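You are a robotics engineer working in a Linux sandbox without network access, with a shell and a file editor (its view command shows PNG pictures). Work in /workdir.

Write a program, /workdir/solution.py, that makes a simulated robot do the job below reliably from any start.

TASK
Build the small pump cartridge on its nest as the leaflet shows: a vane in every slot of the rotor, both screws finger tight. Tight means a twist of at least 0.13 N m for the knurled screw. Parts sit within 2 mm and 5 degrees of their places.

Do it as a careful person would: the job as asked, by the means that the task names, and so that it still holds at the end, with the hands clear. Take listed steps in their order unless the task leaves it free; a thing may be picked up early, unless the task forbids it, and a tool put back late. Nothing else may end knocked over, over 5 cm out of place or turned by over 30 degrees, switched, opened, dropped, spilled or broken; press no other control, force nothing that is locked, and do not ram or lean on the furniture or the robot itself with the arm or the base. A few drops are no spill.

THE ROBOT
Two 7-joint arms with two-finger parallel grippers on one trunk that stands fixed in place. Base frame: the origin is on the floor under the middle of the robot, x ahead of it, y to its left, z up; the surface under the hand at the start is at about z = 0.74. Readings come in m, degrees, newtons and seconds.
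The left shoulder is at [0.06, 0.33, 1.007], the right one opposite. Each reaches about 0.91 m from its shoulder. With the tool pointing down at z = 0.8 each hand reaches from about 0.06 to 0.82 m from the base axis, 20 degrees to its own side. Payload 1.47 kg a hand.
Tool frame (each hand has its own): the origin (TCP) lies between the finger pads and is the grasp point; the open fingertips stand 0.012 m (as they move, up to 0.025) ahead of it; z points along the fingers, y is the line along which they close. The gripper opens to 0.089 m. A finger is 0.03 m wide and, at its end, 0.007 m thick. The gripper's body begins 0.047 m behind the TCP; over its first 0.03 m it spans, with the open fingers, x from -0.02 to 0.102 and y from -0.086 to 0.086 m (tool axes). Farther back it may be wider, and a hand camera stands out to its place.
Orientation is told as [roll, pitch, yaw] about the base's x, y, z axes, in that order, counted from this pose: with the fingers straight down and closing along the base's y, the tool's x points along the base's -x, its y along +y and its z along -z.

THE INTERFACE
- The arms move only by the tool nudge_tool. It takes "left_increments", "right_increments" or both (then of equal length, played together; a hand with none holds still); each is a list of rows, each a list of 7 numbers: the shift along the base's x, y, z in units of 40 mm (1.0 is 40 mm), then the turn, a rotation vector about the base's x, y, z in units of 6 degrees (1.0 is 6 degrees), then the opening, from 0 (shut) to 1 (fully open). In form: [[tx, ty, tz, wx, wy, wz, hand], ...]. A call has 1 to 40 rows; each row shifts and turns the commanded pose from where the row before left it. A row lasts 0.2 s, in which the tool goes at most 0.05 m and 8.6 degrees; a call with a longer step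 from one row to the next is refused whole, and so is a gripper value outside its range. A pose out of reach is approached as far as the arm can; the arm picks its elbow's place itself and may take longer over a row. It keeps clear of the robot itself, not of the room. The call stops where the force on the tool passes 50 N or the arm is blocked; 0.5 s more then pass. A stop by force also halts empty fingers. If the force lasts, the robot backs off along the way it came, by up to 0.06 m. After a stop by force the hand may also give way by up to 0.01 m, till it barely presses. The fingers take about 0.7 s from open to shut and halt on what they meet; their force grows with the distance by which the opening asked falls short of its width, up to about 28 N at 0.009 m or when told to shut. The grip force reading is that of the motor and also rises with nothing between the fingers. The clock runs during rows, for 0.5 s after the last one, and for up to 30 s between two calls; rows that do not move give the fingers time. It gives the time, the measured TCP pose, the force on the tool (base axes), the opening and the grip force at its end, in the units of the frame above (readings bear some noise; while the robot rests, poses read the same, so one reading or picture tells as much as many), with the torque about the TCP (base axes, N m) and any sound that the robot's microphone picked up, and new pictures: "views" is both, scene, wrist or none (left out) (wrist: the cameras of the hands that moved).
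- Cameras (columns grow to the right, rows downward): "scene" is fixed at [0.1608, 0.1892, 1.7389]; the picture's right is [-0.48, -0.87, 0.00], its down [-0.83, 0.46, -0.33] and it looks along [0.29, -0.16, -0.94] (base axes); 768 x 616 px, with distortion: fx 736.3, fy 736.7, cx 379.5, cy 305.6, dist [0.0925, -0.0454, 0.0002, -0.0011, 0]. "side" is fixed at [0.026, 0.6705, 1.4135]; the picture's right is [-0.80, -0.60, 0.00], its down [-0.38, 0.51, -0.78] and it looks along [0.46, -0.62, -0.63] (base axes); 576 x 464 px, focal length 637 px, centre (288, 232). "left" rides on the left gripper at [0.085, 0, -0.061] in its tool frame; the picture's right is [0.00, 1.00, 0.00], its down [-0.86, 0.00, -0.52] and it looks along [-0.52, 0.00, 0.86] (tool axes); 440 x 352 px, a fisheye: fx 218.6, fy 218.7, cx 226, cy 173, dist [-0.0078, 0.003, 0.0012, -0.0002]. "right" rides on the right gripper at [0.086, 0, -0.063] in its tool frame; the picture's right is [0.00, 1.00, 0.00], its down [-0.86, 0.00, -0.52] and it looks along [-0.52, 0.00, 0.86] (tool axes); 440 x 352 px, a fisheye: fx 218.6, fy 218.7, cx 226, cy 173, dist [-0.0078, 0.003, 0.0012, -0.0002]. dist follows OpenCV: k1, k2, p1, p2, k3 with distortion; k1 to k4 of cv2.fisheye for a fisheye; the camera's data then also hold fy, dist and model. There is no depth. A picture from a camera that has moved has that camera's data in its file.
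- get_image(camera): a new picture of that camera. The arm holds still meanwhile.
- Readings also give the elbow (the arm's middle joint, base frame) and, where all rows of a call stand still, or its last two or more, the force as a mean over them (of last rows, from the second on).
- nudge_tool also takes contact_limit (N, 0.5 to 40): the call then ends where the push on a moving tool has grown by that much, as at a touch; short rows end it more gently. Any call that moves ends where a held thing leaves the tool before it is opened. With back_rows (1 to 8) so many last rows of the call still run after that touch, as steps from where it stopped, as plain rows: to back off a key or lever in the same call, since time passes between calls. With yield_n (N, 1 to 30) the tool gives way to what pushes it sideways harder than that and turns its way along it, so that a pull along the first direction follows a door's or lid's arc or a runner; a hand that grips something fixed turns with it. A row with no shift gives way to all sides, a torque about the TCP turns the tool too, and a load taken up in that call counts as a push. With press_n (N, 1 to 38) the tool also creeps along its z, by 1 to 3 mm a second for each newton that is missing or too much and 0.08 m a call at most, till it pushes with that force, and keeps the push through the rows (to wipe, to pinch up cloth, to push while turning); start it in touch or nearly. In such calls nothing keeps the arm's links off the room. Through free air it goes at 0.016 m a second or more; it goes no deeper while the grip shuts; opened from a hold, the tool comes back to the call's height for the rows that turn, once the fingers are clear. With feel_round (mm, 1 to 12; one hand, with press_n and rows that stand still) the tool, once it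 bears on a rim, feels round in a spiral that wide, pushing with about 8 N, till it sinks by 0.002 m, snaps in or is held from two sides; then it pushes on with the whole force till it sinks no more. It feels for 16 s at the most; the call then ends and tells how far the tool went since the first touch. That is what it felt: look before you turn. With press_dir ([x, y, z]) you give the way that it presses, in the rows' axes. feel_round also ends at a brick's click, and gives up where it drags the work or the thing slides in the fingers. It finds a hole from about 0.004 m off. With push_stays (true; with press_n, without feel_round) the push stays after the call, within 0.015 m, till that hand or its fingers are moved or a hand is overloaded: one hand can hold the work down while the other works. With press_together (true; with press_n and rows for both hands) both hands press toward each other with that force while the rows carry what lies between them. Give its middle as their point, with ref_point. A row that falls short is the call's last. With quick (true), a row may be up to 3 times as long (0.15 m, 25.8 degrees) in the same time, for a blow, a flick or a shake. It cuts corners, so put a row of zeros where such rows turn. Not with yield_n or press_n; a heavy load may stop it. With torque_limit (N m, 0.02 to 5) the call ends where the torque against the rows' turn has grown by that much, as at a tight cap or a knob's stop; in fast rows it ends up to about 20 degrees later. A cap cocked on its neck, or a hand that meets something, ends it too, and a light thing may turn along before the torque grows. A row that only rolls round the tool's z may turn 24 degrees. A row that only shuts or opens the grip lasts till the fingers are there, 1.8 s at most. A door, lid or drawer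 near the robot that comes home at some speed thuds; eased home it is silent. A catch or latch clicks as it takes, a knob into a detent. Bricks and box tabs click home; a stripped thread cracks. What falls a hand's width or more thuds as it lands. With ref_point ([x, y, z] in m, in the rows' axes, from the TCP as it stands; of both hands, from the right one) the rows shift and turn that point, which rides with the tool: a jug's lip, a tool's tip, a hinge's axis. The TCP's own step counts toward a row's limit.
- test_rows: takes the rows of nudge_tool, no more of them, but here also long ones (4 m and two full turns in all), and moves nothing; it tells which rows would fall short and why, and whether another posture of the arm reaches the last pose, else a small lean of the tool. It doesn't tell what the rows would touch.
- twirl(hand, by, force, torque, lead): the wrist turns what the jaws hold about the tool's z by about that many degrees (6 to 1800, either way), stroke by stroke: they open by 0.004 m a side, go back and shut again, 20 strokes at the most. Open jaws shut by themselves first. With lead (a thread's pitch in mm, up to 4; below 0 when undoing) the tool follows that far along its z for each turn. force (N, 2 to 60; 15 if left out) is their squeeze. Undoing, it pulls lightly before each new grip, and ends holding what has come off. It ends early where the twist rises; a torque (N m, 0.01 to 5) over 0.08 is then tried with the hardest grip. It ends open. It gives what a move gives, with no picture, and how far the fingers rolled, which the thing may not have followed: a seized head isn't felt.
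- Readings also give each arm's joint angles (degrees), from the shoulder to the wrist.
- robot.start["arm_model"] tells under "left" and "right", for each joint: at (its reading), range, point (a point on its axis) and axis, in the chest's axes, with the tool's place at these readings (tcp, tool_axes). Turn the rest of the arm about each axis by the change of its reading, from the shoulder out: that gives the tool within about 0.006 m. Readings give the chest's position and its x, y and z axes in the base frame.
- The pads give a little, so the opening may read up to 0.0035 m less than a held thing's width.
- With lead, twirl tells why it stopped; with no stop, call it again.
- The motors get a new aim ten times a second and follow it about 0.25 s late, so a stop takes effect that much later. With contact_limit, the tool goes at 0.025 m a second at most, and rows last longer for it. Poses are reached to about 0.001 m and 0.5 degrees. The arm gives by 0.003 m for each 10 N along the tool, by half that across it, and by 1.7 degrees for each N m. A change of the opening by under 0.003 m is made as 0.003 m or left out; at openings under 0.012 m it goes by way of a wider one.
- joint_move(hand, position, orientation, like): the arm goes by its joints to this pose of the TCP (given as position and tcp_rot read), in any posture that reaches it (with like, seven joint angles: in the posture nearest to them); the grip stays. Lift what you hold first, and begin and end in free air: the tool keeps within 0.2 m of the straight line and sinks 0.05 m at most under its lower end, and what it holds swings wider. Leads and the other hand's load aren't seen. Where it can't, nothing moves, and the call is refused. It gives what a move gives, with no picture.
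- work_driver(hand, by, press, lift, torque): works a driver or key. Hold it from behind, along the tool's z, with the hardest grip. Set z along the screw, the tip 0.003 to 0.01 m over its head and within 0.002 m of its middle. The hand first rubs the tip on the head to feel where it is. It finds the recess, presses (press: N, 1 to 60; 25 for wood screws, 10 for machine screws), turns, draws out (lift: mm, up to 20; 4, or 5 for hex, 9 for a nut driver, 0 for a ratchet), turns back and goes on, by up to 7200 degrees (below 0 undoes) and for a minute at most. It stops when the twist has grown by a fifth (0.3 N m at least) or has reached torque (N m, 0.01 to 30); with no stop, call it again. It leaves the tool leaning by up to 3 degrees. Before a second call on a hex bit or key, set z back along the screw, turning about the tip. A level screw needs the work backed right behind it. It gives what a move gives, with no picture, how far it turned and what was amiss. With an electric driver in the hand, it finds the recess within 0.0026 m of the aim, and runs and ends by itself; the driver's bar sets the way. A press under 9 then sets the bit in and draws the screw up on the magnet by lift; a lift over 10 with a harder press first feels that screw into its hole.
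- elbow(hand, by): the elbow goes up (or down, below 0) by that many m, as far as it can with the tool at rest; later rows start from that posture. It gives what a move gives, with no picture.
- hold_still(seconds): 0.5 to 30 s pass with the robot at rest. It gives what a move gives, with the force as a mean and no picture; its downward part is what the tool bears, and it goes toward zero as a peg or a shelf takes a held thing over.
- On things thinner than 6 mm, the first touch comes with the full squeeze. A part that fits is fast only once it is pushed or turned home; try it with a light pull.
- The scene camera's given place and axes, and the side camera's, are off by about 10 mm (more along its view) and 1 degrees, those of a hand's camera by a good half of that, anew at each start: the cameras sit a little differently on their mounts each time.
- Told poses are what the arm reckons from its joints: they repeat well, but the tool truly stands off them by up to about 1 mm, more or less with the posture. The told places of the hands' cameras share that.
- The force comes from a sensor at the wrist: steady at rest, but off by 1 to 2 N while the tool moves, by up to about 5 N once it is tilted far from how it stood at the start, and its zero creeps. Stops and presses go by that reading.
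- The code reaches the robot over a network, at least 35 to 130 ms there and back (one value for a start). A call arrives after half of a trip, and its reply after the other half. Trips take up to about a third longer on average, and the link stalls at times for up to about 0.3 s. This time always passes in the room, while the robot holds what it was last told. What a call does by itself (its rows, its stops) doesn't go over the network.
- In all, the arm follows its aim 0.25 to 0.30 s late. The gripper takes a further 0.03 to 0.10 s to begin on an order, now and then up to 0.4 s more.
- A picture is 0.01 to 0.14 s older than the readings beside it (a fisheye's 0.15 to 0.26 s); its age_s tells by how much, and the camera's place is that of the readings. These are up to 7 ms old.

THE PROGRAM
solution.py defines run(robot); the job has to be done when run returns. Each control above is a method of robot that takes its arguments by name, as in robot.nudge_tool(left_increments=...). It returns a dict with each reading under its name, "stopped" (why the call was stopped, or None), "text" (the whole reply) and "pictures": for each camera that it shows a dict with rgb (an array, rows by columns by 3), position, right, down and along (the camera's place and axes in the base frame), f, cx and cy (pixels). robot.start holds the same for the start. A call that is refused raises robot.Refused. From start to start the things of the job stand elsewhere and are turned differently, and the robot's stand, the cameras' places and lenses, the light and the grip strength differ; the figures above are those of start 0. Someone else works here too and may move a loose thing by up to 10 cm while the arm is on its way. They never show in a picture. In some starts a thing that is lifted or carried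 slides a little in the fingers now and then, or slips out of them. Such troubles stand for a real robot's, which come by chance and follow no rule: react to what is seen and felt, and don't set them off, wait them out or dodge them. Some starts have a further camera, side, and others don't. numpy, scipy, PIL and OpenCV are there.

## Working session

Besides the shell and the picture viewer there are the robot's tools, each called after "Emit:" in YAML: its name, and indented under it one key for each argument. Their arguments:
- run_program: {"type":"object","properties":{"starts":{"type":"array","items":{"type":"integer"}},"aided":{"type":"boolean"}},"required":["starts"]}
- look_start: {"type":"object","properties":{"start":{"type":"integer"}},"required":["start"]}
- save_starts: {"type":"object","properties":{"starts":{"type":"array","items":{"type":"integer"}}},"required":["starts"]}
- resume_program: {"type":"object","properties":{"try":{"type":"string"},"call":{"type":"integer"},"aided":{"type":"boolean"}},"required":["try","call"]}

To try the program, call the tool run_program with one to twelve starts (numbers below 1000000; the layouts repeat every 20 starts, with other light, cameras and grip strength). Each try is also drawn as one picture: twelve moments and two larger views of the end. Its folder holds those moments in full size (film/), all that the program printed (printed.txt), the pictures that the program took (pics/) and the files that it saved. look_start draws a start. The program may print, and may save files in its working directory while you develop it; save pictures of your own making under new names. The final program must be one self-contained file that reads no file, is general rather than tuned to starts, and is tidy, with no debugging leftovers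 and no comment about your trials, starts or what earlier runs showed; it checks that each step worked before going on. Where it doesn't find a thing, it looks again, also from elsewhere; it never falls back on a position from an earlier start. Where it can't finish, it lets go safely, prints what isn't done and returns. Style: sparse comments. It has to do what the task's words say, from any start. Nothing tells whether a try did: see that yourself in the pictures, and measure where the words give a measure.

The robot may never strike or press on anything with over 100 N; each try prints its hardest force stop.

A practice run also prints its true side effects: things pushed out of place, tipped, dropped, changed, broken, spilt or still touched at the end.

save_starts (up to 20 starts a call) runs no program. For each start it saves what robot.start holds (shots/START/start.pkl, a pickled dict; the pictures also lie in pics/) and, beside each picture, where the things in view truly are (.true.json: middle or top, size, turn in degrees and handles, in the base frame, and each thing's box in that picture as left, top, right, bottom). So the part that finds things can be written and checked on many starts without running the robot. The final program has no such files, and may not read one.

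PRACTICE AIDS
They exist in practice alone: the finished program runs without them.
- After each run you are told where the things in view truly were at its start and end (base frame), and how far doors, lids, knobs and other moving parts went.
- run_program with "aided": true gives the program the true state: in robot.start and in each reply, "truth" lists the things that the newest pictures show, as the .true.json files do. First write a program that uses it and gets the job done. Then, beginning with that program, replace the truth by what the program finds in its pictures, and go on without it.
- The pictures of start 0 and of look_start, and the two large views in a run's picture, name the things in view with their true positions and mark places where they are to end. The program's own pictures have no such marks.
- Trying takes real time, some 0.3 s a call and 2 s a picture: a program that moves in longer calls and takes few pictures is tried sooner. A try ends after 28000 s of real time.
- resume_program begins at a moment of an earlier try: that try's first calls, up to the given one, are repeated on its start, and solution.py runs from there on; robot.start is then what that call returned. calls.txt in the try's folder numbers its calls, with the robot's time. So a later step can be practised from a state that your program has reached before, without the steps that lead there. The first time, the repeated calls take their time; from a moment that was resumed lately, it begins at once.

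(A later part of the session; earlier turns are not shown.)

```bash
cd /workdir; cat src/c_arm.py src/d_cell.py
```

```text
# ---------------------------------------------------------------- the arms
# A hand's frame has its origin at the TCP, z up the fingers, y along the closing line, the camera at -x.

OPEN = 88.8
REACH = 648.5


class Trouble(Exception):
    pass


def fingertip(width):
    """How far the fingertips stand below the TCP."""
    return float(np.interp(width, (0, 9, 22, 44, 66, 78, 89), (24.3, 24.8, 24.8, 23.3, 19.5, 16.2, 12.0)))


def block(x, y, z, counts=(2, 2, 2)):
    return np.array(list(itertools.product(*[np.linspace(*span, n) for span, n in zip((x, y, z), counts)])))


def hand_boxes(width, tip=None):
    tip, half = -(tip or fingertip(width)), width / 2
    return [((-x, x), (s * half, s * (half + y)), z) for s in (-1, 1)
            for x, y, z in ((15, 7, (tip, tip + 20)), (16, 13, (tip + 17, tip + 45)), (18, 43, (tip + 38, 50)))]


def hand_points(width, opening):
    """The underside of a hand that shuts from an opening to a width."""
    boxes = hand_boxes(width)[::3] + hand_boxes(opening) + [((-106, -60), (-22, 22), (44, 0)), ((-60, 40), (-48, 48), (47, 0))]
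    points = []
    for x, y, z in boxes:
        step = 3 if z[0] < 0 else 7
        points.append(block(x, y, z, [int(abs(b - a) / step) + 2 for a, b in (x, y)] + [1]))
    return np.vstack(points)


def split(pose):
    """A rotation as a lean (rotation vector) after a yaw."""
    axis = np.cross(UP, pose[:3, 2])
    lean = axis / (np.linalg.norm(axis) + 1e-12) * lean_of(pose)
    return lean, yaw_of(turn(-lean) @ pose[:3, :3])


class Arm:
    def __init__(self, robot, side):
        self.robot, self.side = robot, side
        self.sign = 1 if side == "left" else -1
        chest = 1000 * np.array(robot.start["chest position"])
        self.shoulder = chest + 1000 * np.array(robot.start["arm_model"][side]["point"][0])
        self.read(robot.start)
        self.mount = inverse(self.pose) @ View(robot.start["pictures"][side]).told
        self.opening = min(self.width, OPEN)
        self.aim, self.readings = self.pose, 1

    def read(self, reply):
        def value(name):
            return np.array(reply[f"{self.side}_{name}"], float)
        self.pose = frame(1000 * value("position"), Rotation.from_euler("xyz", value("tcp_rot"), degrees=True).as_matrix())
        self.force, self.torque = value("wrist_force"), value("wrist_torque")
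        self.width, self.roll = 1000 * float(value("gripper_width")), value("joint angles")[6]
        self.reply = reply
        return reply

    def heading(self, pose):
        return bearing(pose[:3, 3] - self.shoulder)

    def winding(self, pose):
        """The turn of the last joint from its stop, 0 to 360."""
        return (self.sign * (split(pose)[1] - self.heading(pose))) % 360

    def slack(self, pose):
        """How much farther the arm could stretch at this pose."""
        offset = apply(pose, (0, 0, 247)) - self.shoulder
        along = offset @ pose[:3, 2]
        return REACH - math.hypot(along, np.linalg.norm(offset - along * pose[:3, 2]) - 76)

    def reaches(self, pose, slack=12):
        return self.slack(pose) > slack and 20 < self.winding(pose) < 335

    def rows_to(self, goals, speed, spin=8.2):
        rows, pose = [], self.aim
        wound = self.roll + 180 + wrap(self.winding(pose) - self.roll - 180)
        for goal in goals:
            (lean, yaw), (goal_lean, goal_yaw) = split(pose), split(goal)
            swing = self.sign * (self.winding(goal) - wound) + self.heading(goal) - self.heading(pose)
            if abs(wrap(goal_yaw - yaw)) < 10 and abs(swing) > 180 and abs(wrap(wound)) < 15:
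                swing = wrap(goal_yaw - yaw)
            wound += self.sign * (swing - self.heading(goal) + self.heading(pose))
            shift = goal[:3, 3] - pose[:3, 3]
            length = max(np.linalg.norm(shift) / speed, math.hypot(swing, np.linalg.norm(goal_lean - lean)) / spin)
            sizes = np.ones(max(1, math.ceil(length)))
            if length > 1:
                sizes = np.r_[0.5, np.ones(math.ceil(length) - 1), 0.5]
            start, previous = pose[:3, 3], pose
            for part in np.cumsum(sizes) / sizes.sum():
                pose = frame(start + part * shift, turn(lean + part * (goal_lean - lean)) @ turn((0, 0, yaw + part * swing)))
                spun = Rotation.from_matrix(pose[:3, :3] @ previous[:3, :3].T).as_rotvec(degrees=True)
                rows.append([*(pose[:3, 3] - previous[:3, 3]) / 40, *spun / 6, self.opening / OPEN])
                previous = pose
        return rows

    def still(self, count):
        return [[0, 0, 0, 0, 0, 0, self.opening / OPEN]] * count

    def send(self, rows, **options):
        """Plays rows and keeps track of the commanded pose, round which the joints' steps scatter the true one."""
        for first in range(0, len(rows), 40):
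            part = np.array(rows[first:first + 40], float)
            self.read(self.robot.nudge_tool(**{f"{self.side}_increments": part.tolist()}, **options))
            stopped, path = self.reply["stopped"], [self.aim]
            for row in np.repeat(part / 10, 10, axis=0):
                path.append(frame(path[-1][:3, 3] + 40 * row[:3], turn(6 * row[3:6]) @ path[-1][:3, :3]))
            self.aim = min(path, key=lambda pose: sum(self.miss(pose))) if stopped else path[-1]
            distance, angle = self.miss(self.aim)
            if distance > 2.5 and "contact_limit" not in options or angle > 1.5 or "measured" in (stopped or ""):
                self.aim, self.readings = self.pose, 1
            elif np.abs(part[:, :6]).sum() > 0.05 and not options:
                self.readings = min(self.readings + 1, 5)
                self.aim = self.aim @ twist(untwist(inverse(self.aim) @ self.pose) / self.readings)
            if stopped:
                return stopped

    def go(self, *goals, speed=40, rest=0, **options):
        return self.send(self.rows_to(goals, speed) + self.still(rest), **options)

    def miss(self, goal):
        error = untwist(inverse(self.pose) @ goal)
        return np.linalg.norm(error[:3]), np.linalg.norm(error[3:])

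    def settle(self, goal, tolerance=0.35):
        """Tries aims close to the goal until the hand stands over it."""
        nudge = np.zeros(3)
        for attempt in range(6):
            error = (goal[:3, 3] - self.pose[:3, 3]) * (1, 1, 0)
            if np.linalg.norm(error) < tolerance + 0.04 * attempt:
                break
            nudge = 0.6 * (nudge + error)
            self.go(shifted(goal, nudge + UP * 0.4 * (attempt % 3)), speed=10, rest=1)

    def push(self, goal, speed=2, limit=6):
        """Goes down to a goal, giving way sideways, until it is there or gets no farther."""
        rest, stalls = self.force, 0
        while stalls < 2:
            height = self.pose[2, 3]
            if not self.go(goal, speed=speed, contact_limit=limit):
                return True
            print("   push", (self.pose[:3, 3] - goal[:3, 3]), self.force - rest, self.torque)
            goal = shifted(goal, 0.12 * (self.force - rest) * (1, 1, 0))
            stalls = stalls + 1 if height - self.pose[2, 3] < 0.6 else 0
            if self.pose[2, 3] - goal[2, 3] < 3:
                break
        return False

    def grip(self, opening, rest=1):
        self.opening = float(np.clip(opening, 0, OPEN))
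        self.send(self.still(1 + rest))

    def look(self):
        view = View(self.robot.get_image(camera=self.side)["pictures"][self.side], self.pose @ self.mount)
        view.hand = self.pose
        for box in hand_boxes(self.width):
            view.mask(apply(self.pose, block(*box)), 1)
        view.mask(apply(self.pose, block((-40, 40), (-50, 50), (46, 55), (2, 5, 2))))
        return view


# ---------------------------------------------------------------- the things on the bench

class Kind:
    """bodies are upright rounded boxes (half x, half y, radius, top). A part is gripped across width, at one of
    the closing directions, with the fingertips at height tip; entry is where it first meets the work, over its seat."""

    def __init__(self, name, shape, bodies, width=0, opening=0, tip=0, closings=(), offsets=(0,), entry=0):
        self.name, self.shape, self.bodies = name, shape, bodies
        self.width, self.opening, self.tip, self.closings, self.offsets = width, opening, tip, closings, offsets
        self.entry, self.height = entry, max(body[3] for body in bodies)


ANY = range(0, 180, 10)
KINDS = {kind.name: kind for kind in (
    Kind("nest", NEST, [(63, 43, 7, 13), (0, 0, 43.7, 27.5), (0, 0, 7.5, 63.4)]),
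    Kind("vane tray", VANE_TRAY, [(38, 88, 0, 12.8)]),
    Kind("pin tray", PIN_TRAY, [(78, 25, 0, 22.6)]),
    Kind("plate", PLATE, [(0, 0, RIM, 21.1)], 83, OPEN, 11.5, range(30, 151, 10), entry=45),
    Kind("dowel", DOWEL, [(0, 0, 3, 53)], 6, 18, 26, ANY, entry=9),
    Kind("ring", RING, [(0, 0, RIM, 24)], 83, OPEN, 3, ANY, entry=44),
    Kind("rotor", ROTOR, [(0, 0, 26.5, 24)], 53, 65, 11, range(0, 180, 36), entry=24),
    Kind("vane", VANE, [(5.5, 2, 0, 24)], 4, 14, 10.5, (90,), (-7.5, 0, 7.5), entry=24),
    Kind("cover", COVER, [(0, 0, RIM, 12.1), (0, 0, 18.9, 26.1)], 37.8, 50, 14.1, ANY, entry=20),
    Kind("screw", SCREW, [(0, 0, 9.3, 70.7)], 18.5, 30, 50, ANY, entry=36))}
PLATE_TOP, RING_TOP = 40.0, 64.0
VANE_CIRCLE = 21.3


class Thing:
    def __init__(self, name, local=np.eye(4), parent=None):
        self.kind, self.name, self.local, self.parent = KINDS[name], name, local, parent

    @property
    def pose(self):
        return self.local if self.parent is None else self.parent.pose @ self.local

    def put(self, pose, parent=None):
        self.local, self.parent = pose if parent is None else inverse(parent.pose) @ pose, parent

    def posts(self):
        pose = self.pose
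        return [(*pose[:2, 3], math.radians(yaw_of(pose)), x, y, radius, pose[2, 3] + top)
                for x, y, radius, top in self.kind.bodies]


def gaps(points, posts):
    """For every point and post: how far the point is beside the post, and how far above it."""
    dx, dy = (points[:, None, i] - posts[:, i] for i in (0, 1))
    c, s = np.cos(posts[:, 2]), np.sin(posts[:, 2])
    u, v = np.abs(c * dx + s * dy) - posts[:, 3], np.abs(c * dy - s * dx) - posts[:, 4]
    return np.hypot(np.maximum(u, 0), np.maximum(v, 0)) - posts[:, 5], points[:, None, 2] - posts[:, 6]


def clearance(points, posts):
    """The least gap; heights count threefold, since they are better known."""
    near = np.hypot(*(posts[:, :2] - points[:, :2].mean(0)).T) < 130 + posts[:, 3:6].sum(1)
    beside, above = gaps(points, posts[near & (posts[:, 6] > points[:, 2].min() - 5)])
    return min(np.maximum(beside, 3 * above).min(initial=20), 3 * (points[:, 2].min() - TABLE))


def grasp_pose(kind, yaw, offset, tilt, lift=0.0):
    return (flat(0, 0, kind.tip + lift, yaw) @ frame((offset, 0, 0), turn((0, tilt, 0)))
            @ flat(z=fingertip(kind.width)))


# ---------------------------------------------------------------- the cell

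TRAYS = {"vane tray": ((38, 88), 13), "pin tray": ((78, 25), 23)}
BENCH_CENTRE, BENCH_REACH = (570, 70), (280, 500)


class Cell:
    def __init__(self, robot):
        self.robot = robot
        self.arms = [Arm(robot, "left"), Arm(robot, "right")]
        self.large = [Thing(name) for name in ("nest", "plate", "ring", "rotor", "cover", "vane tray", "pin tray")]
        self.nest, self.plate, self.ring, self.rotor, self.cover, self.vane_tray, self.pin_tray = self.large
        self.vanes = [Thing("vane", pocket, self.vane_tray) for pocket in VANE_POCKETS]
        self.dowels = [Thing("dowel", pocket, self.pin_tray) for pocket in DOWEL_POCKETS]
        self.screws = [Thing("screw", pocket, self.pin_tray) for pocket in SCREW_POCKETS]
        self.things = self.large + self.vanes + self.dowels + self.screws
        self.active, self.calibrated, self.inspected = None, [], []

    def posts(self, *without):
        return np.array([post for thing in self.things if thing not in without and thing.parent not in self.arms
                         for post in thing.posts()])

    def park(self, arm):
        spot = flat(arm.shoulder[0] + 190, arm.shoulder[1] + arm.sign * 290, 1000, 180)
        arm.go(shifted(arm.aim, UP * max(0, 930 - arm.pose[2, 3])), spot)
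        if arm is self.active:
            self.active = None

    def use(self, arm):
        if self.active not in (None, arm):
            self.park(self.active)
        self.active = arm
        if arm not in self.calibrated:
            self.calibrate(arm)
            self.calibrated.append(arm)

    def travel(self, arm, goal, load=None, opening=None):
        """Up, across just clear of everything, and down."""
        points = hand_points(*sorted((arm.width, opening or arm.width)))[::3]
        if load:
            radius = sum(load.kind.bodies[0][:3])
            points = np.vstack([points] + [apply(load.local, arc(r * radius, 0, 16)[:, :3]) for r in (0.3, 0.65, 1)])
        posts, pose, height = self.posts(), arm.aim, min(arm.aim[2, 3], goal[2, 3])
        for row in np.array(arm.rows_to([goal], 12)):
            pose = frame(pose[:3, 3] + 40 * row[:3], turn(6 * row[3:6]) @ pose[:3, :3])
            beside, above = gaps(apply(pose, points), posts)
            height = max(height, pose[2, 3] + (18 if load else 10) - above[beside < 22].min(initial=1e3))
        first, last = (shifted(p, UP * max(0, height - p[2, 3])) for p in (arm.aim, goal))
        rows = arm.rows_to([first, last, goal], 25 if load else 40)
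        if opening:
            for row in rows[len(arm.rows_to([first], 40)):]:
                row[6] = opening / OPEN
            arm.opening = opening
        stopped = arm.send(rows + arm.still(2))
        if not stopped and max(arm.miss(goal)) > 2:
            stopped = arm.go(goal, speed=20, rest=2)
        if stopped or max(arm.miss(goal)) > 2.5:
            raise Trouble(f"the {arm.side} hand did not get there {arm.miss(goal)}")

    def survey(self):
        view = View(self.robot.get_image(camera="scene")["pictures"]["scene"])
        options = [search_blue(view, *TRAYS[thing.name], BENCH_CENTRE, BENCH_REACH) if thing.name in TRAYS
                   else search(view, thing.kind.shape, BENCH_CENTRE, BENCH_REACH, 1.6, count=4) for thing in self.large]
        best = max((choice for choice in itertools.product(*options)
                    if all(apart(a[1], b[1]) > 45 for a, b in itertools.combinations(choice, 2))),
                   key=lambda choice: sum(score for score, _ in choice))
        for thing, (_, pose) in zip(self.large, best):
            thing.put(pose)
        print([(t.name, round(s, 2), p[:2, 3].round().tolist(), round(yaw_of(p))) for t, (s, p) in zip(self.large, best)])

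    def calibrate(self, arm):
        """Finds how the hand's camera sits on its mount, from looks all round the nest."""
        nest = self.nest.pose
        views, seen = [], []
        for winding, height, back, aside in ((180, 160, 30, 0), (270, 120, 0, 50), (330, 140, 0, -40), (225, 110, 0, -50),
                                             (130, 110, 10, 50), (80, 120, 60, 0), (35, 130, 0, 0)):
            heading = arm.heading(nest)
            spot = flat(*nest[:2, 3], TABLE + height, heading) @ flat(-back, aside)
            while arm.slack(spot) < 25:
                spot = shifted(spot, -polar(5, heading))
            arm.go(flat(*spot[:3, 3], arm.heading(spot) + arm.sign * winding), rest=2)
            view = arm.look()
            _, guess = max((search(view, NEST, nest[:2, 3], 50, 1.4, TABLE + dz, yaw_of(nest) + np.arange(-8, 9, 2))[0]
                            for dz in range(-28, 29, 4)), key=lambda f: f[0])
            pose, share = fit(view, NEST, guess, (5, 5, 5, 1, 1, 2))
            if share > 0.45:
                views.append(view)
                seen.append(pose)
        if len(views) < 4:
            raise Trouble(f"the {arm.side} camera does not find the nest")
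        nest = flat(*np.mean([pose[:2, 3] for pose in seen], 0), TABLE, yaw_of(seen[0]))

        def locate(x, k):
            wobble = twist(x[9 + 6 * k:15 + 6 * k]) if len(x) > 9 else np.eye(4)
            return inverse(views[k].hand @ wobble @ arm.mount @ twist(x[:6])) @ nest @ flat(x[6], x[7], 0, x[8])

        def misfit(x):
            return np.concatenate([0.02 * x[:6]] + [untwist(inverse(locate(x, k)) @ inverse(view.pose) @ pose)
                                                    for k, (view, pose) in enumerate(zip(views, seen))])

        start = np.r_[least_squares(misfit, np.zeros(9), loss="soft_l1").x, np.zeros(6 * len(views))]
        x, share = refine([(view, NEST, lambda x, k=k: locate(x, k)) for k, view in enumerate(views)],
                          [30] * 3 + [3] * 3 + [30, 30, 10] + ([0.5] * 3 + [0.12] * 3) * len(views), (3, 2, 1.5, 1.5), start)
        arm.mount = arm.mount @ twist(x[:6])
        nest = nest @ flat(x[6], x[7], 0, x[8])
        if not self.calibrated:
            correction = (nest[:3, 3] - self.nest.pose[:3, 3])
            for thing in self.large:
                thing.put(shifted(thing.pose, correction))
        self.nest.put(nest)
        print("mount", x[:6], "nest", untwist(self.nest.pose)[[0, 1, 5]], round(share, 2), x[9:].reshape(-1, 6).std(0))

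    def plan(self, part, seats):
        """The best arm, grasp and seat (in the nest's frame) for a part."""
        kind, posts = part.kind, self.posts(part)
        points = hand_points(kind.width, kind.opening)
        wall = max(thing.pose[0, 3] for thing in self.large) + 50
        short = UP * max(0, kind.tip - kind.height + 8 + 24 * 0) * 0
        best = (math.inf, None)
        for tilt, closing, half, offset in itertools.product((0, 6, -6, 12, -12, 18, -18, 25, -25), kind.closings,
                                                             (90, -90), kind.offsets):
            if abs(tilt) > best[0]:
                break
            grasp = grasp_pose(kind, closing + half, offset, tilt, 8 * math.sin(math.radians(abs(tilt))))
            pick = part.pose @ grasp
            arms = [arm for arm in self.arms if arm.reaches(pick) and arm.reaches(shifted(pick, UP * 80), 4)]
            if not arms:
                continue
            at_pick = apply(pick, points)
            room = clearance(at_pick, posts)
            if room < 1:
                continue
            cost = abs(tilt) + 40 / room + 0.2 * abs(offset)
            cost += 0.3 * max(0, (at_pick[:, 0] - 0.45 * (at_pick[:, 2] - TABLE)).max() - wall)
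            for seat in seats:
                place = self.nest.pose @ seat @ grasp
                if part.name in ("rotor", "vane"):
                    place = shifted(place, UP * (kind.height - kind.tip + 2 + 7 * math.sin(math.radians(abs(tilt)))))
                able = [arm for arm in arms if arm.reaches(place) and arm.reaches(shifted(place, UP * 60), 4)]
                if not able or cost > best[0]:
                    continue
                space = clearance(apply(place, points), posts)
                for arm in able if space > 1 else ():
                    total = (cost + 20 / space + 60 / min(arm.slack(pick), arm.slack(place)) + 2 * (arm is not self.active)
                             + abs(arm.winding(pick) - arm.winding(place)) / 120)
                    if total < best[0]:
                        best = (total, (arm, grasp, seat))
                        note = (arm.side, round(float(total), 1), closing + half, offset, tilt, round(float(room), 1), round(float(space), 1), round(arm.winding(pick)), round(arm.winding(place)))
        if best[1] is None:
            raise Trouble(f"no hand can bring the {part.name} to its place")
        print("plan", part.name, note)
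        return best[1]

    def spot(self, view, part):
        """Finds a part, or the tray that holds it, near where it was."""
        thing = part.parent or part
        score, guess = search(view, thing.kind.shape, thing.pose[:2, 3], 40, 1.0)[0] if part is thing else (1, thing.pose)
        period = thing.kind.shape.period
        guess = flat(*guess[:3, 3], yaw_of(thing.pose) + wrap(yaw_of(guess) - yaw_of(thing.pose), period))
        pose, share = fit(view, thing.kind.shape, guess, (3, 3, 0.05, 0.02, 0.02, 3))
        print("spot", thing.name, round(score, 2), round(share, 2), untwist(inverse(thing.pose) @ pose))
        if share < 0.45:
            return False
        thing.put(pose)
        if part is not thing:
            pose, share = fit(view, part.kind.shape, part.pose, (1, 1, 0.05, 0.02, 0.02, 2), (2, 1.5, 1.5))
            print("spot", part.name, round(share, 2), untwist(inverse(part.pose) @ pose))
            part.put(pose, thing)
        return True

    def seek(self, arm, thing):
        self.travel(arm, shifted(arm.aim, UP * 90 - polar(40, arm.heading(arm.aim))))
        score, pose = search(arm.look(), thing.kind.shape, thing.pose[:2, 3], 130, 1.3)[0]
        print("seek", score, untwist(pose))
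        thing.put(pose)

    def inspect(self, thing):
        arm = max(self.arms, key=lambda arm: min(arm.slack(thing.pose), 40) + (arm is self.active))
        self.use(arm)
        heading = arm.heading(thing.pose)
        spot = flat(*thing.pose[:2, 3], TABLE + 140, heading + arm.sign * 180) @ flat(45)
        while arm.slack(spot) < 20:
            spot = shifted(spot, -polar(5, heading))
        self.travel(arm, spot, opening=OPEN)
        view = arm.look()
        fits = [fit(view, thing.kind.shape, guess, (3, 3, 0.05, 0.02, 0.02, 3)) for _, guess in search(view, thing.kind.shape, thing.pose[:2, 3], 130, 1.3, count=3)]
        pose, share = max(fits, key=lambda f: f[1])
        pose = flat(*pose[:3, 3], yaw_of(thing.pose) + wrap(yaw_of(pose) - yaw_of(thing.pose), thing.kind.shape.period))
        print("inspect", thing.name, [round(f[1], 2) for f in fits], untwist(inverse(thing.pose) @ pose))
        thing.put(pose)
        self.inspected.append(thing)

    def pick(self, part, seats):
        kind = part.kind
        if part.parent and part.parent not in self.inspected:
            self.inspect(part.parent)
        for _ in range(4):
            arm, grasp, seat = self.plan(part, seats)
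            self.use(arm)
            before = part.pose
            self.travel(arm, shifted(part.pose @ grasp, UP * (kind.height - kind.tip + 25)), opening=kind.opening)
            if not self.spot(arm.look(), part):
                self.inspect(part.parent or part)
                continue
            change = untwist(inverse(before) @ part.pose)
            if np.linalg.norm(change[:3]) < 6 and abs(change[5]) < 6:
                break
        goal = part.pose @ grasp
        over = shifted(goal, UP * (kind.height - kind.tip + 5))
        arm.go(over, speed=15, rest=1)
        arm.settle(over, 0.5)
        if arm.go(goal, speed=3, contact_limit=4):
            raise Trouble(f"the fingers met something at the {part.name}")
        arm.grip(0, 2)
        print("grip", round(arm.width, 1), arm.force, untwist(inverse(goal) @ arm.pose))
        if abs(arm.width + 1.5 - kind.width) > 3:
            raise Trouble(f"the {part.name} is not in the fingers")
        lift = 22 if part.parent else 12
        part.put(part.pose, arm)
        arm.go(shifted(arm.aim, UP * lift), speed=6, rest=2)
        print("lift", round(arm.width, 1), arm.force)
        self.in_hand(arm.look(), part)
        return arm, seat

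    def in_hand(self, view, part):
        if part not in self.large:
            return
        local = inverse(view.pose) @ view.hand @ flat(*part.local[:3, 3] + UP * part.kind.height / 2)
        rest = flat(z=-part.kind.height / 2) @ frame(rotation=part.local[:3, :3])
        x, share = max((refine([(view, part.kind.shape, lambda x: local @ twist(x) @ rest)], (2, 0.3, 5, 0.3, 2, 3), (4, 3, 2, 1.5, 1.5), (0, 0, -drop, 0, 0, 0))
                        for drop in (0, 3, 6, 9, 12)), key=lambda f: f[1])
        print("held", part.name, round(share, 2), x)
        if share > 0.4:
            part.local = inverse(view.hand) @ view.pose @ local @ twist(x) @ rest

    def find_nest(self, view):
        pose, share = fit(view, NEST_FOOT, self.nest.pose, (1, 1, 0.05, 0.02, 0.02, 0.3), (3, 2, 1.5))
        print("nest", round(share, 2), untwist(inverse(self.nest.pose) @ pose))
        if share > 0.25:
            self.nest.put(pose)

    def place(self, arm, part, seat):
        kind = part.kind
        drop = kind.height - kind.tip + 1 if part.name in ("rotor", "vane") else 3 if part.name == "screw" else -2

        def hand(height):
            return shifted(self.nest.pose @ seat, UP * height) @ inverse(part.local)

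        self.travel(arm, hand(kind.entry + 14), part)
        for attempt in range(4):
            view = arm.look()
            self.in_hand(view, part)
            self.find_nest(view)
            arm.go(hand(kind.entry + 2), speed=3, contact_limit=4)
            arm.settle(hand(kind.entry + 2))
            print("over", untwist(inverse(self.nest.pose @ seat) @ part.pose), arm.force)
            entered = arm.push(hand(kind.entry - 5), 1, 5)
            print("in", untwist(inverse(self.nest.pose @ seat) @ part.pose), arm.force)
            if entered:
                arm.push(hand(drop), 2, 7)
            left = untwist(inverse(self.nest.pose @ seat) @ part.pose)
            print("down", left, arm.force, arm.width)
            if left[2] < max(drop, 0) + 3 + 10 * (part.name == "screw"):
                break
            arm.look()
            arm.go(hand(kind.entry + 14), speed=6, rest=2)
        arm.look()
        arm.grip(kind.opening, 2)
        part.local, part.parent = seat, self.nest
        arm.go(shifted(arm.aim, UP * (kind.height - kind.tip + 25)), speed=10, rest=2)
        view = arm.look()
        self.find_nest(view)
        pose, share = fit(view, kind.shape, part.pose, (1, 1, 0.05, 0.02, 0.02, 2), (3, 2, 1.5))
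        print("placed", part.name, round(share, 2), untwist(inverse(part.pose) @ pose))
        if share > 0.4:
            part.put(pose, self.nest)
        if part.name == "dowel":
            pose, share = fit(view, PLATE, self.plate.pose, (1, 1, 0.05, 0.02, 0.02, 2), (3, 2, 1.5))
            print("plate", round(share, 2), untwist(inverse(self.nest.pose) @ pose))
            self.plate.put(pose, self.nest)
        print("truth", told_truth(self.robot, part.pose))

    def seats(self, part):
        taken = [thing.local for thing in self.things if thing.name == part.name and thing.parent is self.nest]
        if part.name == "plate":
            return [flat(0, 0, PLATE_TOP - 21.1, yaw) for yaw in (0, 180)]
        if part.name == "rotor":
            return [flat(0, 0, PLATE_TOP, yaw) for yaw in range(0, 360, 36)]
        if part.name in ("ring", "cover"):
            return [flat(*self.plate.local[:2, 3], PLATE_TOP if part.name == "ring" else RING_TOP, yaw_of(self.plate.local) + yaw) for yaw in (0, 180)]
        if part.name == "vane":
            seats = [self.rotor.local @ flat(*polar(VANE_CIRCLE, slot), slot + yaw) for slot in range(0, 360, 36) for yaw in (0, 180)]
        else:
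            base, angles, z = (self.plate, DOWEL_ANGLES, 12.1) if part.name == "dowel" else (self.cover, SCREW_ANGLES, -24)
            seats = [base.local @ flat(*polar(HOLE_CIRCLE, angle)[:2], z, yaw) for angle in angles for yaw in range(0, 360, 30)]
        return [seat for seat in seats if all(apart(seat, other) > 6 for other in taken)]

    def fit_part(self, part):
        arm, seat = self.pick(part, self.seats(part))
        self.place(arm, part, seat)
```

```bash
cd /workdir; grep -v '^\s*$' runs/009_start0/printed.txt | cut -c1-220 | head -230
```

```text
   3 [('nest', 0.69, [495.0, 43.0], 88), ('plate', 0.71, [434.0, 139.0], 136), ('ring', 0.73, [567.0, 379.0], 145), ('rotor', 0.7, [576.0, -64.0], 0), ('cover', 0.7, [578.0, 227.0], 48), ('vane tray', 0.98, [395.0, -100.
  17 mount [ 7.6  -0.99 -2.58 -0.58 -0.35  0.3 ] nest [499.84  49.88  90.02] 0.84 [0.16 0.09 0.13 0.02 0.02 0.02]
  32 mount [ -1.52   2.01 -16.6   -0.57  -0.03  -0.53] nest [499.66  50.62  89.77] 0.82 [0.15 0.14 0.1  0.02 0.02 0.03]
  32 plan plate ('left', 4.9, 150, 0, 0, 20.0, 8.7, 312, 272)
  35 spot plate 0.72 0.84 [ 1.1  -0.82 -0.    0.   -0.   -1.58]
  41 grip 83.5 [-2.2  1.   0.5] [ 0.69  0.11 -0.59 -0.1   0.1  -0.22]
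  42 lift 83.5 [ 0.  -0.2 -5.2]
  43 held plate 0.73 [ 0.69  0.15 -0.12 -0.02  0.03 -0.1 ]
  45 held plate 0.79 [ 0.05  0.11  0.05 -0.07  0.14  0.1 ]
  45 nest 0.82 [ 0.45  0.1   0.    0.   -0.    0.02]
  47 over [ 0.02  0.43 46.12  0.15  0.07  0.24] [ 0.  -0.1 -5.1]
  48 in [ 0.13 -0.87 39.22  0.15  0.07  0.24] [-0.1  0.1 -5.2]
  49    push [ 0.33 -0.24  2.02] [ 0.5 -0.6  1.5] [0.03 0.05 0.  ]
  49 down [-0.27 -0.27  0.02  0.15  0.07  0.24] [ 0.4 -0.5 -3.7] 83.5
  53 nest 0.81 [ 0.04 -0.08  0.    0.   -0.   -0.01]
  53 placed plate 0.69 [-0.34 -0.23  0.    0.    0.    0.2 ]
  53 truth [('plate', [0.5, 0.05, 0.77], -90.0, 0, [0.759, 0.78])]
  56 inspect pin tray [0.85, 0.38, 0.44] [ 3.44 -3.67 -0.    0.    0.   -1.49]
  56 plan dowel ('right', 4.4, 160, 0, 0, 18.6, 11.1, 298, 303)
  58 spot pin tray 1 0.57 [-0.11 -1.21  0.    0.    0.   -0.08]
  58 spot dowel 0.55 [ 0.09  0.42  0.   -0.    0.    0.  ]
  62 grip 6.0 [ 0.3 -0.1  0.2] [ 0.13  0.49 -0.63 -0.1   0.1   0.07]
  63 lift 6.0 [0.4 0.4 0.2]
  66 nest 0.93 [-0.74 -0.57  0.    0.   -0.    0.15]
  67 over [ 0.3   0.1  10.69  0.13  0.06 -0.18] [0.3 0.  0.2]
  68 in [-0.21 -0.18  3.69  0.13  0.06 -0.18] [0.5 0.9 0.2]
  69 down [-0.24  0.2  -0.01  0.1  -0.03 -0.18] [-0.7 -0.8  4.4] 6.0
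  73 nest 0.99 [ 0.11  0.2  -0.    0.   -0.    0.04]
  73 placed dowel 0.68 [-0.93 -0.07  0.   -0.   -0.    0.  ]
  73 plate 0.72 [-0.14 -0.1  18.91 -0.    0.   -0.21]
  73 truth [('dowel', [0.465, 0.05, 0.797], -60.0, 0, [0.771, 0.824])]
  73 plan dowel ('right', 5.3, 180, 0, 0, 14.5, 11.9, 273, 309)
  75 spot pin tray 1 0.99 [-0.34  1.02  0.   -0.   -0.    0.57]
  75 spot dowel 0.77 [-0.49  0.18  0.   -0.   -0.    0.  ]
  78 grip 6.0 [0.1 0.3 0.3] [ 0.07 -0.01  0.37  0.1   0.1  -0.  ]
  79 lift 6.0 [0.7 0.2 0.1]
  82 nest 0.97 [-0.35  0.16  0.   -0.    0.    0.11]
  87 over [-0.25  0.35 10.68 -0.1  -0.    0.15] [0.3 0.3 0.4]
  88 in [-0.45 -0.05  3.48 -0.1  -0.    0.15] [0.7 0.5 0.1]
  89 down [-0.55  0.25 -0.42 -0.1  -0.    0.15] [-0.3 -0.3  2.9] 6.0
  93 nest 0.93 [0.31 0.12 0.   0.   0.   0.06]
  93 placed dowel 0.48 [-0.54  0.46  0.    0.   -0.    0.  ]
  93 plate 0.72 [-0.55 -0.02 18.91 -0.   -0.   -0.62]
  93 truth [('dowel', [0.535, 0.05, 0.797], -90.0, 0, [0.771, 0.824])]
  93 plan ring ('left', 9.1, 260, 0, 0, 9.0, 9.0, 39, 22)
  97 spot ring 0.73 0.75 [-2.54 -6.16  0.01 -0.   -0.   -2.7 ]
  97 plan ring ('left', 7.1, 260, 0, 0, 9.0, 9.0, 36, 22)
  99 spot ring 0.77 0.8 [-0.02  0.04 -0.    0.   -0.    0.1 ]
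 103 grip 84.0 [-0.3  0.4  0.8] [ 0.16  0.1  -0.8   0.1  -0.1   0.03]
 104 lift 84.0 [-0.2  0.3 -5.4]
 105 held ring 0.64 [ 0.82  0.15 -2.   -0.08  1.95 -0.36]
 107 held ring 0.71 [-1.31  0.16  3.28 -0.04 -2.8   0.57]
 107 nest 0.82 [ 0.46 -0.21  0.01 -0.   -0.   -0.02]
 110 over [-0.34  0.28 45.6  -0.03  0.12 -0.01] [-0.2  0.3 -5.2]
 111 in [ 0.96 -0.01 38.9  -0.03  0.12 -0.01] [-0.1  0.4 -5.4]
 112    push [0.21 0.8  3.1 ] [0.3 0.1 1.8] [-0.11 -0.03  0.01]
 113    push [-0.13  1.08  3.1 ] [ 0.1 -0.2  0.1] [-0.04 -0.01 -0.02]
 114    push [-0.04  1.01  3.1 ] [0.1 0.  0. ] [-0.07 -0.01 -0.01]
 114 down [ 0.96 -0.01  1.1  -0.03  0.12 -0.01] [ 0.   0.4 -5.4] 84.0
 118 nest 0.82 [-0.06  0.01  0.   -0.   -0.   -0.07]
 118 placed ring 0.72 [ 0.12 -0.7   0.01  0.   -0.   -0.24]
 118 truth [('plate', [0.5, 0.05, 0.77], -91.0, 0, [0.759, 0.78]), ('ring', [0.501, 0.05, 0.792], 89.0, 0, [0.78, 0.804])]
 118 plan rotor ('left', 6.3, 126, 0, 0, 20.0, 6.0, 163, 176)
 120 spot rotor 0.52 0.74 [ 0.63 -2.22  0.    0.    0.   -1.33]
 124 grip 53.2 [-0.4  0.7  0.3] [-0.16 -0.3  -0.35  0.2   0.    0.13]
 125 lift 53.2 [-0.1  0.3 -3.1]
 126 held rotor 0.63 [ 0.96 -0.03 -0.5  -0.03 -0.78  0.57]
 128 held rotor 0.77 [ 0.33 -0.1  -0.35  0.07  0.23 -0.53]
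 128 nest 0.74 [-0.34 -0.52  0.    0.   -0.   -0.29]
 129 over [-0.03  0.02 25.61 -0.23 -0.11 -0.24] [-0.4  0.6 -2.6]
 130    push [0.06 0.11 2.81] [ 0.4 -0.2 -0.4] [-0.07  0.01 -0.01]
 130 in [ 0.16 -0.04 21.81 -0.23 -0.11 -0.24] [ 0.   0.4 -3. ]
 130 down [ 0.16 -0.04 21.81 -0.23 -0.11 -0.24] [ 0.   0.4 -3. ] 53.199999999999996
 133 held rotor 0.72 [ 0.19 -0.03 -0.12  0.08  2.78 -0.13]
 133 nest 0.84 [ 0.06 -0.3   0.    0.   -0.    0.2 ]
 135 over [ 0.1   0.11 25.69  0.05  0.06 -0.06] [ 0.   0.5 -3.2]
 136    push [0.   0.11 3.09] [0.  0.  0.2] [-0.08  0.   -0.01]
 137    push [0.   0.11 2.89] [0.1 0.  0.1] [-0.08  0.02 -0.01]
 137 in [-0.03  0.18 21.89  0.13  0.12 -0.06] [ 0.1  0.5 -3.1]
 137 down [-0.03  0.18 21.89  0.13  0.12 -0.06] [ 0.1  0.5 -3.1] 53.199999999999996
 140 held rotor 0.64 [-0.2   0.04  0.2   0.03  1.9  -0.03]
 140 nest 0.8 [-0.23 -0.18  0.   -0.   -0.    0.06]
 143 over [ 0.28 -0.18 27.13 -0.33  0.07 -0.02] [ 0.   0.4 -3.2]
 144    push [-0.3   0.61  3.25] [ 0.2 -0.2  0. ] [-0.04  0.04 -0.01]
 145    push [0.48 0.13 3.45] [ 0.1 -0.2  0.1] [-0.03  0.03 -0.01]
 146    push [-0.04  0.55  2.65] [-2.2  1.4  1.7] [-0.03  0.12 -0.01]
 146 in [ 0.06  0.39 21.64 -0.17  0.18 -0.12] [-2.2  1.8 -1.5]
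 146 down [ 0.06  0.39 21.64 -0.17  0.18 -0.12] [-2.2  1.8 -1.5] 53.199999999999996
 149 held rotor 0.65 [-0.05 -0.05  0.12  0.04  3.15 -0.16]
 149 nest 0.82 [-0.31 -0.16  0.   -0.   -0.   -0.05]
 155 over [-0.16  0.35 26.39 -0.07 -0.04 -0.25] [ 0.2  0.1 -3.3]
 156    push [ 0.9 -0.2  4. ] [0.1 0.1 0. ] [-0.06  0.05 -0.01]
 157    push [ 0.79 -0.01  3.8 ] [0.2 0.  0.5] [-0.06  0.04 -0.02]
 158    push [ 0.76 -0.01  3.8 ] [ 0.2 -0.1  0.5] [-0.04  0.05 -0.02]
 158 in [ 0.8  -0.27 22.79 -0.07 -0.04 -0.25] [ 0.4  0.  -2.8]
 158 down [ 0.8  -0.27 22.79 -0.07 -0.04 -0.25] [ 0.4  0.  -2.8] 53.199999999999996
 164 nest 0.79 [ 0.43  0.3   0.   -0.   -0.    0.02]
 164 placed rotor 0.48 [-0.88  0.14  0.    0.   -0.    1.77]
 164 truth [('plate', [0.5, 0.05, 0.77], -91.0, 0, [0.759, 0.78]), ('ring', [0.5, 0.05, 0.792], 90.0, 0, [0.78, 0.804]), ('rotor', [0.5, 0.05, 0.792], 69.0, 0, [0.78, 0.804])]
 166 inspect vane tray [0.99, 0.55, 0.34] [ 2.18  2.23 -0.    0.    0.   -1.26]
 166 plan vane ('left', 10.0, 0, 0, 0, 7.3, 5.1, 196, 161)
 168 spot vane tray 1 0.83 [ 0.36 -0.31 -0.   -0.    0.    0.05]
 168 spot vane 0.68 [-0.62  0.27 -0.   -0.   -0.   -0.06]
 171 grip 3.6 [ 0.   0.3 -0.1] [-0.2  -0.04  0.49 -0.2   0.3   0.07]
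 172 lift 3.6 [ 0.   0.4 -0.4]
 175 nest 0.88 [-0.74  0.11  0.    0.   -0.    0.05]
 176 over [-0.22  0.34 26.54  0.1   0.3   0.14] [ 0.2  0.1 -0.2]
 177    push [ 0.2  -0.3   4.44] [0.  0.  0.7] [-0.03  0.01 -0.01]
 178    push [ 0.3  -0.4   4.44] [0.  0.1 0.6] [-0.04  0.01 -0.01]
 179    push [ 0.4  -0.41  4.44] [-0.3  0.   0.8] [-0.02 -0.02 -0.01]
 179 in [-0.75 -0.01 23.44  0.1   0.3   0.14] [-0.1  0.1  0.6]
 179 down [-0.75 -0.01 23.44  0.1   0.3   0.14] [-0.1  0.1  0.6] 3.6
 182 nest 0.84 [-0.02  0.24  0.    0.   -0.    0.01]
 184 over [-0.38 -0.21 25.94  0.1   0.3   0.13] [0.  0.2 0.1]
 185    push [ 0.73 -0.28  4.44] [ 0.2 -0.1  0.3] [-0.04 -0.01 -0.01]
 186    push [ 0.31 -0.07  4.44] [ 0.4 -0.2  0.3] [-0.02  0.01 -0.01]
 187    push [ 0.46 -0.15  4.44] [ 0.2 -0.2  0.2] [-0.02  0.   -0.01]
 187 in [-0.41 -0.12 23.44  0.3  -0.1  -0.37] [0.2 0.  0.3]
 187 down [-0.41 -0.12 23.44  0.3  -0.1  -0.37] [0.2 0.  0.3] 3.6
 190 nest 0.84 [-0.06 -0.04  0.    0.   -0.    0.03]
 191 over [ 0.07  0.11 26.14 -0.2  -0.3   0.1 ] [0.1 0.1 0. ]
 192    push [ 0.08 -0.63  4.64] [0.2 0.1 0.5] [-0.05  0.01 -0.01]
 193    push [ 0.26 -0.75  4.64] [0.2 0.1 0.5] [-0.06  0.   -0.01]
 194    push [ 0.23 -0.76  4.64] [0.1 0.2 0.6] [-0.07  0.   -0.01]
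 194 in [-0.57  0.1  23.64 -0.2  -0.3   0.1 ] [0.2 0.3 0.6]
 194 down [-0.57  0.1  23.64 -0.2  -0.3   0.1 ] [0.2 0.3 0.6] 3.6
 197 nest 0.86 [ 0.03  0.05  0.    0.   -0.    0.02]
 202 over [-0.2   0.15 25.44 -0.2  -0.3   0.08] [0.  0.1 0. ]
 203    push [ 0.12 -0.57  4.73] [-0.2  0.   0.7] [-0.01 -0.01 -0.01]
 204    push [ 0.15 -0.67  4.73] [-0.2  0.   0.7] [ 0.    0.01 -0.01]
 205    push [ 0.27 -0.67  4.73] [0.  0.1 0.6] [-0.01  0.04 -0.02]
 205 in [-0.48  0.11 23.74 -0.2  -0.3   0.08] [0.  0.2 0.6]
 205 down [-0.48  0.11 23.74 -0.2  -0.3   0.08] [0.  0.2 0.6] 3.6
 211 nest 0.85 [-0.05 -0.17  0.    0.   -0.    0.01]
 211 placed vane 0.82 [-0.33  0.32 -0.   -0.   -0.    0.19]
 211 truth [('vane', [0.513, 0.031, 0.816], -52.0, 0, [0.804, 0.828])]
 211 plan vane ('left', 10.3, 0, 0, 0, 7.3, 5.1, 199, 266)
 213 spot vane tray 1 0.83 [-0.02  0.32 -0.    0.   -0.    0.05]
 213 spot vane 0.5 [-0.55 -0.42 -0.    0.   -0.    0.06]
 216 grip 3.6 [-0.1 -0.1 -0.1] [ 0.41 -0.26  0.39  0.   -0.   -0.  ]
 217 lift 3.6 [ 0.  -0.1 -0.3]
 220 nest 0.98 [ 0.29  1.46 -0.   -0.    0.   -0.11]
 224 over [-0.37  0.07 27.53  0.   -0.1   0.05] [0.1 0.  0.1]
 225    push [ 0.5  -0.08  4.33] [ 0.2 -0.1  0. ] [ 0.01  0.01 -0.01]
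 226    push [ 0.68 -0.27  4.33] [ 0.3 -0.1  0. ] [ 0.01  0.03 -0.01]
 227    push [ 0.64 -0.16  4.33] [ 0.2  0.  -0.1] [ 0.    0.03 -0.01]
 227 in [-0.18  0.62 23.33 -0.1  -0.1   0.05] [0.3 0.  0. ]
 227 down [-0.18  0.62 23.33 -0.1  -0.1   0.05] [0.3 0.  0. ] 3.6
 230 nest 0.82 [ 1.53  0.01 -0.   -0.    0.   -0.06]
 231 over [ 0.09  0.07 26.43 -0.1  -0.1   0.11] [ 0.1 -0.2 -0.1]
 232    push [ 0.39 -0.3   4.43] [0.1 0.1 0.4] [ 0.   -0.01 -0.01]
 233    push [ 0.58 -0.51  4.43] [0.  0.1 0.4] [-0.01 -0.01 -0.01]
 234    push [ 0.08 -0.12  4.43] [-0.1  0.1  0.7] [ 0.02 -0.01 -0.01]
 234 in [ 0.09  0.07 23.43 -0.1  -0.1   0.11] [ 0.  -0.1  0.6]
 234 down [ 0.09  0.07 23.43 -0.1  -0.1   0.11] [ 0.  -0.1  0.6] 3.6
 237 nest 0.83 [ 0.2  0.  -0.  -0.   0.   0. ]
 238 over [-0.18 -0.24 25.93 -0.1  -0.1   0.11] [ 0.   0.1 -0.2]
 239    push [0.59 0.1  4.64] [-0.1 -0.1  0.4] [-0.01 -0.04 -0.01]
 240    push [0.6  0.02 4.64] [-0.1 -0.1  0.7] [-0.02 -0.02 -0.01]
 241    push [0.71 0.03 4.64] [-0.1 -0.1  0.6] [-0.01 -0.04  0.  ]
 241 in [-0.33  0.57 23.63  0.   -0.1   0.11] [-0.1  0.   0.4]
 241 down [-0.33  0.57 23.63  0.   -0.1   0.11] [-0.1  0.   0.4] 3.6
 244 nest 0.83 [ 0.14 -0.06 -0.   -0.    0.   -0.02]
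 251 over [ 0.58  0.38 26.54  0.   -0.1   0.13] [-0.1  0.  -0.1]
 252    push [0.72 0.36 4.54] [0.3 0.1 0.5] [-0.03  0.    0.  ]
 253    push [0.88 0.25 4.54] [-0.3  0.1  0.7] [-0.01 -0.03  0.  ]
 254    push [ 0.12 -0.26  4.54] [ 0.1 -0.1  0.9] [ 0.01 -0.01  0.  ]
 254 in [ 0.19  0.17 23.54 -0.1  -0.1   0.03] [ 0.  -0.1  0.8]
 254 down [ 0.19  0.17 23.54 -0.1  -0.1   0.03] [ 0.  -0.1  0.8] 3.6
 260 nest 0.79 [-0.21  0.12 -0.   -0.   -0.    0.01]
 260 placed vane 0.27 [-0.1  -0.39 -0.    0.   -0.   -0.15]
 260 truth []
 260 plan vane ('left', 10.3, 180, 0, 0, 7.3, 5.1, 23, 90)
 262 spot vane tray 1 0.88 [-0.85 -0.46 -0.02  0.   -0.   -0.13]
 262 spot vane 0.86 [ 0.26 -0.64 -0.    0.    0.   -0.03]
 266 grip 3.6 [ 0.  -0.2 -0.1] [ 0.04  0.09  0.4   0.   -0.1   0.01]
 267 lift 3.6 [ 0.1  0.  -0.3]
 270 nest 0.83 [-0.29 -0.32  0.   -0.    0.    0.19]
 273 over [-0.09 -0.26 26.32  0.1  -0.3  -0.08] [ 0.  -0.2 -0.2]
 274    push [0.29 0.01 4.82] [0.3 0.3 0.5] [-0.03  0.02 -0.01]
 275    push [ 0.45 -0.22  4.82] [-0.2  0.4  0.7] [-0.01 -0.01  0.  ]
 276    push [ 0.27 -0.17  4.82] [0.  0.3 0.5] [-0.02 -0.03  0.  ]
 276 in [ 0.04  0.41 23.82  0.2  -0.2  -0.18] [0.  0.1 0.3]
 276 down [ 0.04  0.41 23.82  0.2  -0.2  -0.18] [0.  0.1 0.3] 3.6
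 279 nest 0.87 [-0.16 -0.16 -0.   -0.    0.    0.08]
 280 over [ 0.01 -0.18 25.52  0.1  -0.3  -0.26] [ 0.2  0.2 -0.2]
 281    push [ 0.3  -0.01  4.72] [-0.3  0.1  0.8] [-0.02 -0.01  0.  ]
 282    push [ 0.33 -0.13  4.72] [-0.2  0.1  1. ] [-0.01  0.03  0.  ]
 283    push [ 0.06 -0.04  4.72] [-0.1 -0.2  0.4] [ 0.   -0.02 -0.01]
 283 in [ 0.14  0.13 23.72  0.2  -0.2  -0.26] [0.1 0.  0.2]
 283 down [ 0.14  0.13 23.72  0.2  -0.2  -0.26] [0.1 0.  0.2] 3.6
 286 nest 0.86 [-0.22  0.16 -0.    0.    0.    0.01]
 287 over [-0.13 -0.2  26.23  0.1   0.3  -0.27] [ 0.2  0.  -0.3]
 288    push [ 0.05 -0.1   4.72] [0.1 0.  0.5] [-0.01  0.03  0.  ]
 289    push [ 0.24 -0.2   4.72] [0.1 0.1 0.8] [-0.01  0.02  0.  ]
 290    push [-0.27 -0.01  4.72] [-0.2  0.   1. ] [ 0.01 -0.01  0.  ]
 290 in [ 0.01 -0.15 23.72  0.1   0.2  -0.27] [0.  0.  0.7]
 290 down [ 0.01 -0.15 23.72  0.1   0.2  -0.27] [0.  0.  0.7] 3.6
 293 nest 0.87 [ 0.3  -0.13 -0.    0.    0.   -0.03]
 294 over [-0.28 -0.24 26.43  0.1   0.2  -0.24] [0.1 0.  0. ]
 295    push [0.13 0.   4.83] [0.2 0.  0.2] [-0.02  0.03  0.  ]
 296    push [ 0.21 -0.2   4.83] [0.1 0.2 0.3] [-0.03  0.02  0.  ]
 297    push [-0.2   0.08  4.83] [0.1 0.1 0.4] [-0.01  0.02  0.01]
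 297 in [-0.11 -0.13 23.83  0.1   0.2  -0.24] [0.2 0.1 0.4]
 297 down [-0.11 -0.13 23.83  0.1   0.2  -0.24] [0.2 0.1 0.4] 3.6
 303 nest 0.91 [ 0.03  0.19  0.   -0.    0.    0.11]
 303 placed vane 0.77 [-0.2  -0.73  0.    0.   -0.    0.06]
 303 truth [('vane', [0.486, 0.033, 0.816], 56.0, 0, [0.804, 0.828])]
 303 plan vane ('left', 10.5, 0, 0, 0, 7.3, 5.1, 205, 126)
 305 spot vane tray 1 0.8 [ 0.41 -0.28 -0.01  0.    0.    0.11]
 305 spot vane 0.91 [-0.7  -0.03 -0.    0.   -0.   -0.01]
 309 grip 3.6 [0.  0.  0.1] [ 0.5  -0.46 -0.48  0.2  -0.2   0.08]
 310 lift 3.6 [ 0.4 -0.1 -0.3]
 313 nest 1.0 [-0.24 -0.17  0.    0.    0.   -0.15]
 317 over [ 0.09 -0.44 29.31 -0.2   0.2  -0.28] [-0.4  0.5 12.6]
 318    push [ 0.72 -0.18 10.31] [  0.2  -0.3 -12. ] [-0.01  0.    0.  ]
 319    push [ 1.19 -0.44 10.41] [  0.4  -0.3 -11.8] [-0.02  0.02  0.  ]
 319 in [-0.4  -1.5  29.41 -0.5  -0.2   0.22] [0.  0.2 0.8]
 319 down [-0.4  -1.5  29.41 -0.5  -0.2   0.22] [0.  0.2 0.8] 3.6
 322 nest 0.99 [ 0.01 -0.31  0.    0.    0.   -0.1 ]
 326 over [-0.03 -0.42 29.31 -0.3  -0.1   0.02] [-0.2  0.2 12.5]
 327    push [ 1.74 -1.19 10.91] [  0.1   0.  -11.1] [ 0.01  0.01 -0.01]
 328    push [ 1.83 -1.39 10.91] [  0.2  -0.5 -12. ] [ 0.04  0.   -0.01]
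 328 in [-1.44 -2.22 29.91 -0.7  -0.    0.02] [ 0.  -0.3  0.5]
 328 down [-1.44 -2.22 29.91 -0.7  -0.    0.02] [ 0.  -0.3  0.5] 3.6
 331 nest 0.97 [ 0.09  0.12  0.    0.    0.   -0.04]
 334 over [ 0.29  0.2  28.8  -0.2  -0.1   0.06] [-0.1 -0.8  8.4]
 335    push [ 0.68 -0.68 10.01] [ 0.2  0.8 -7. ] [0.01 0.01 0.  ]
 336    push [ 1.35 -1.17 10.01] [ 0.3  0.9 -7.5] [-0.01  0.03 -0.01]
 336 in [-1.18 -1.34 29.01 -0.    0.1   0.06] [0.2 0.1 0.9]
```

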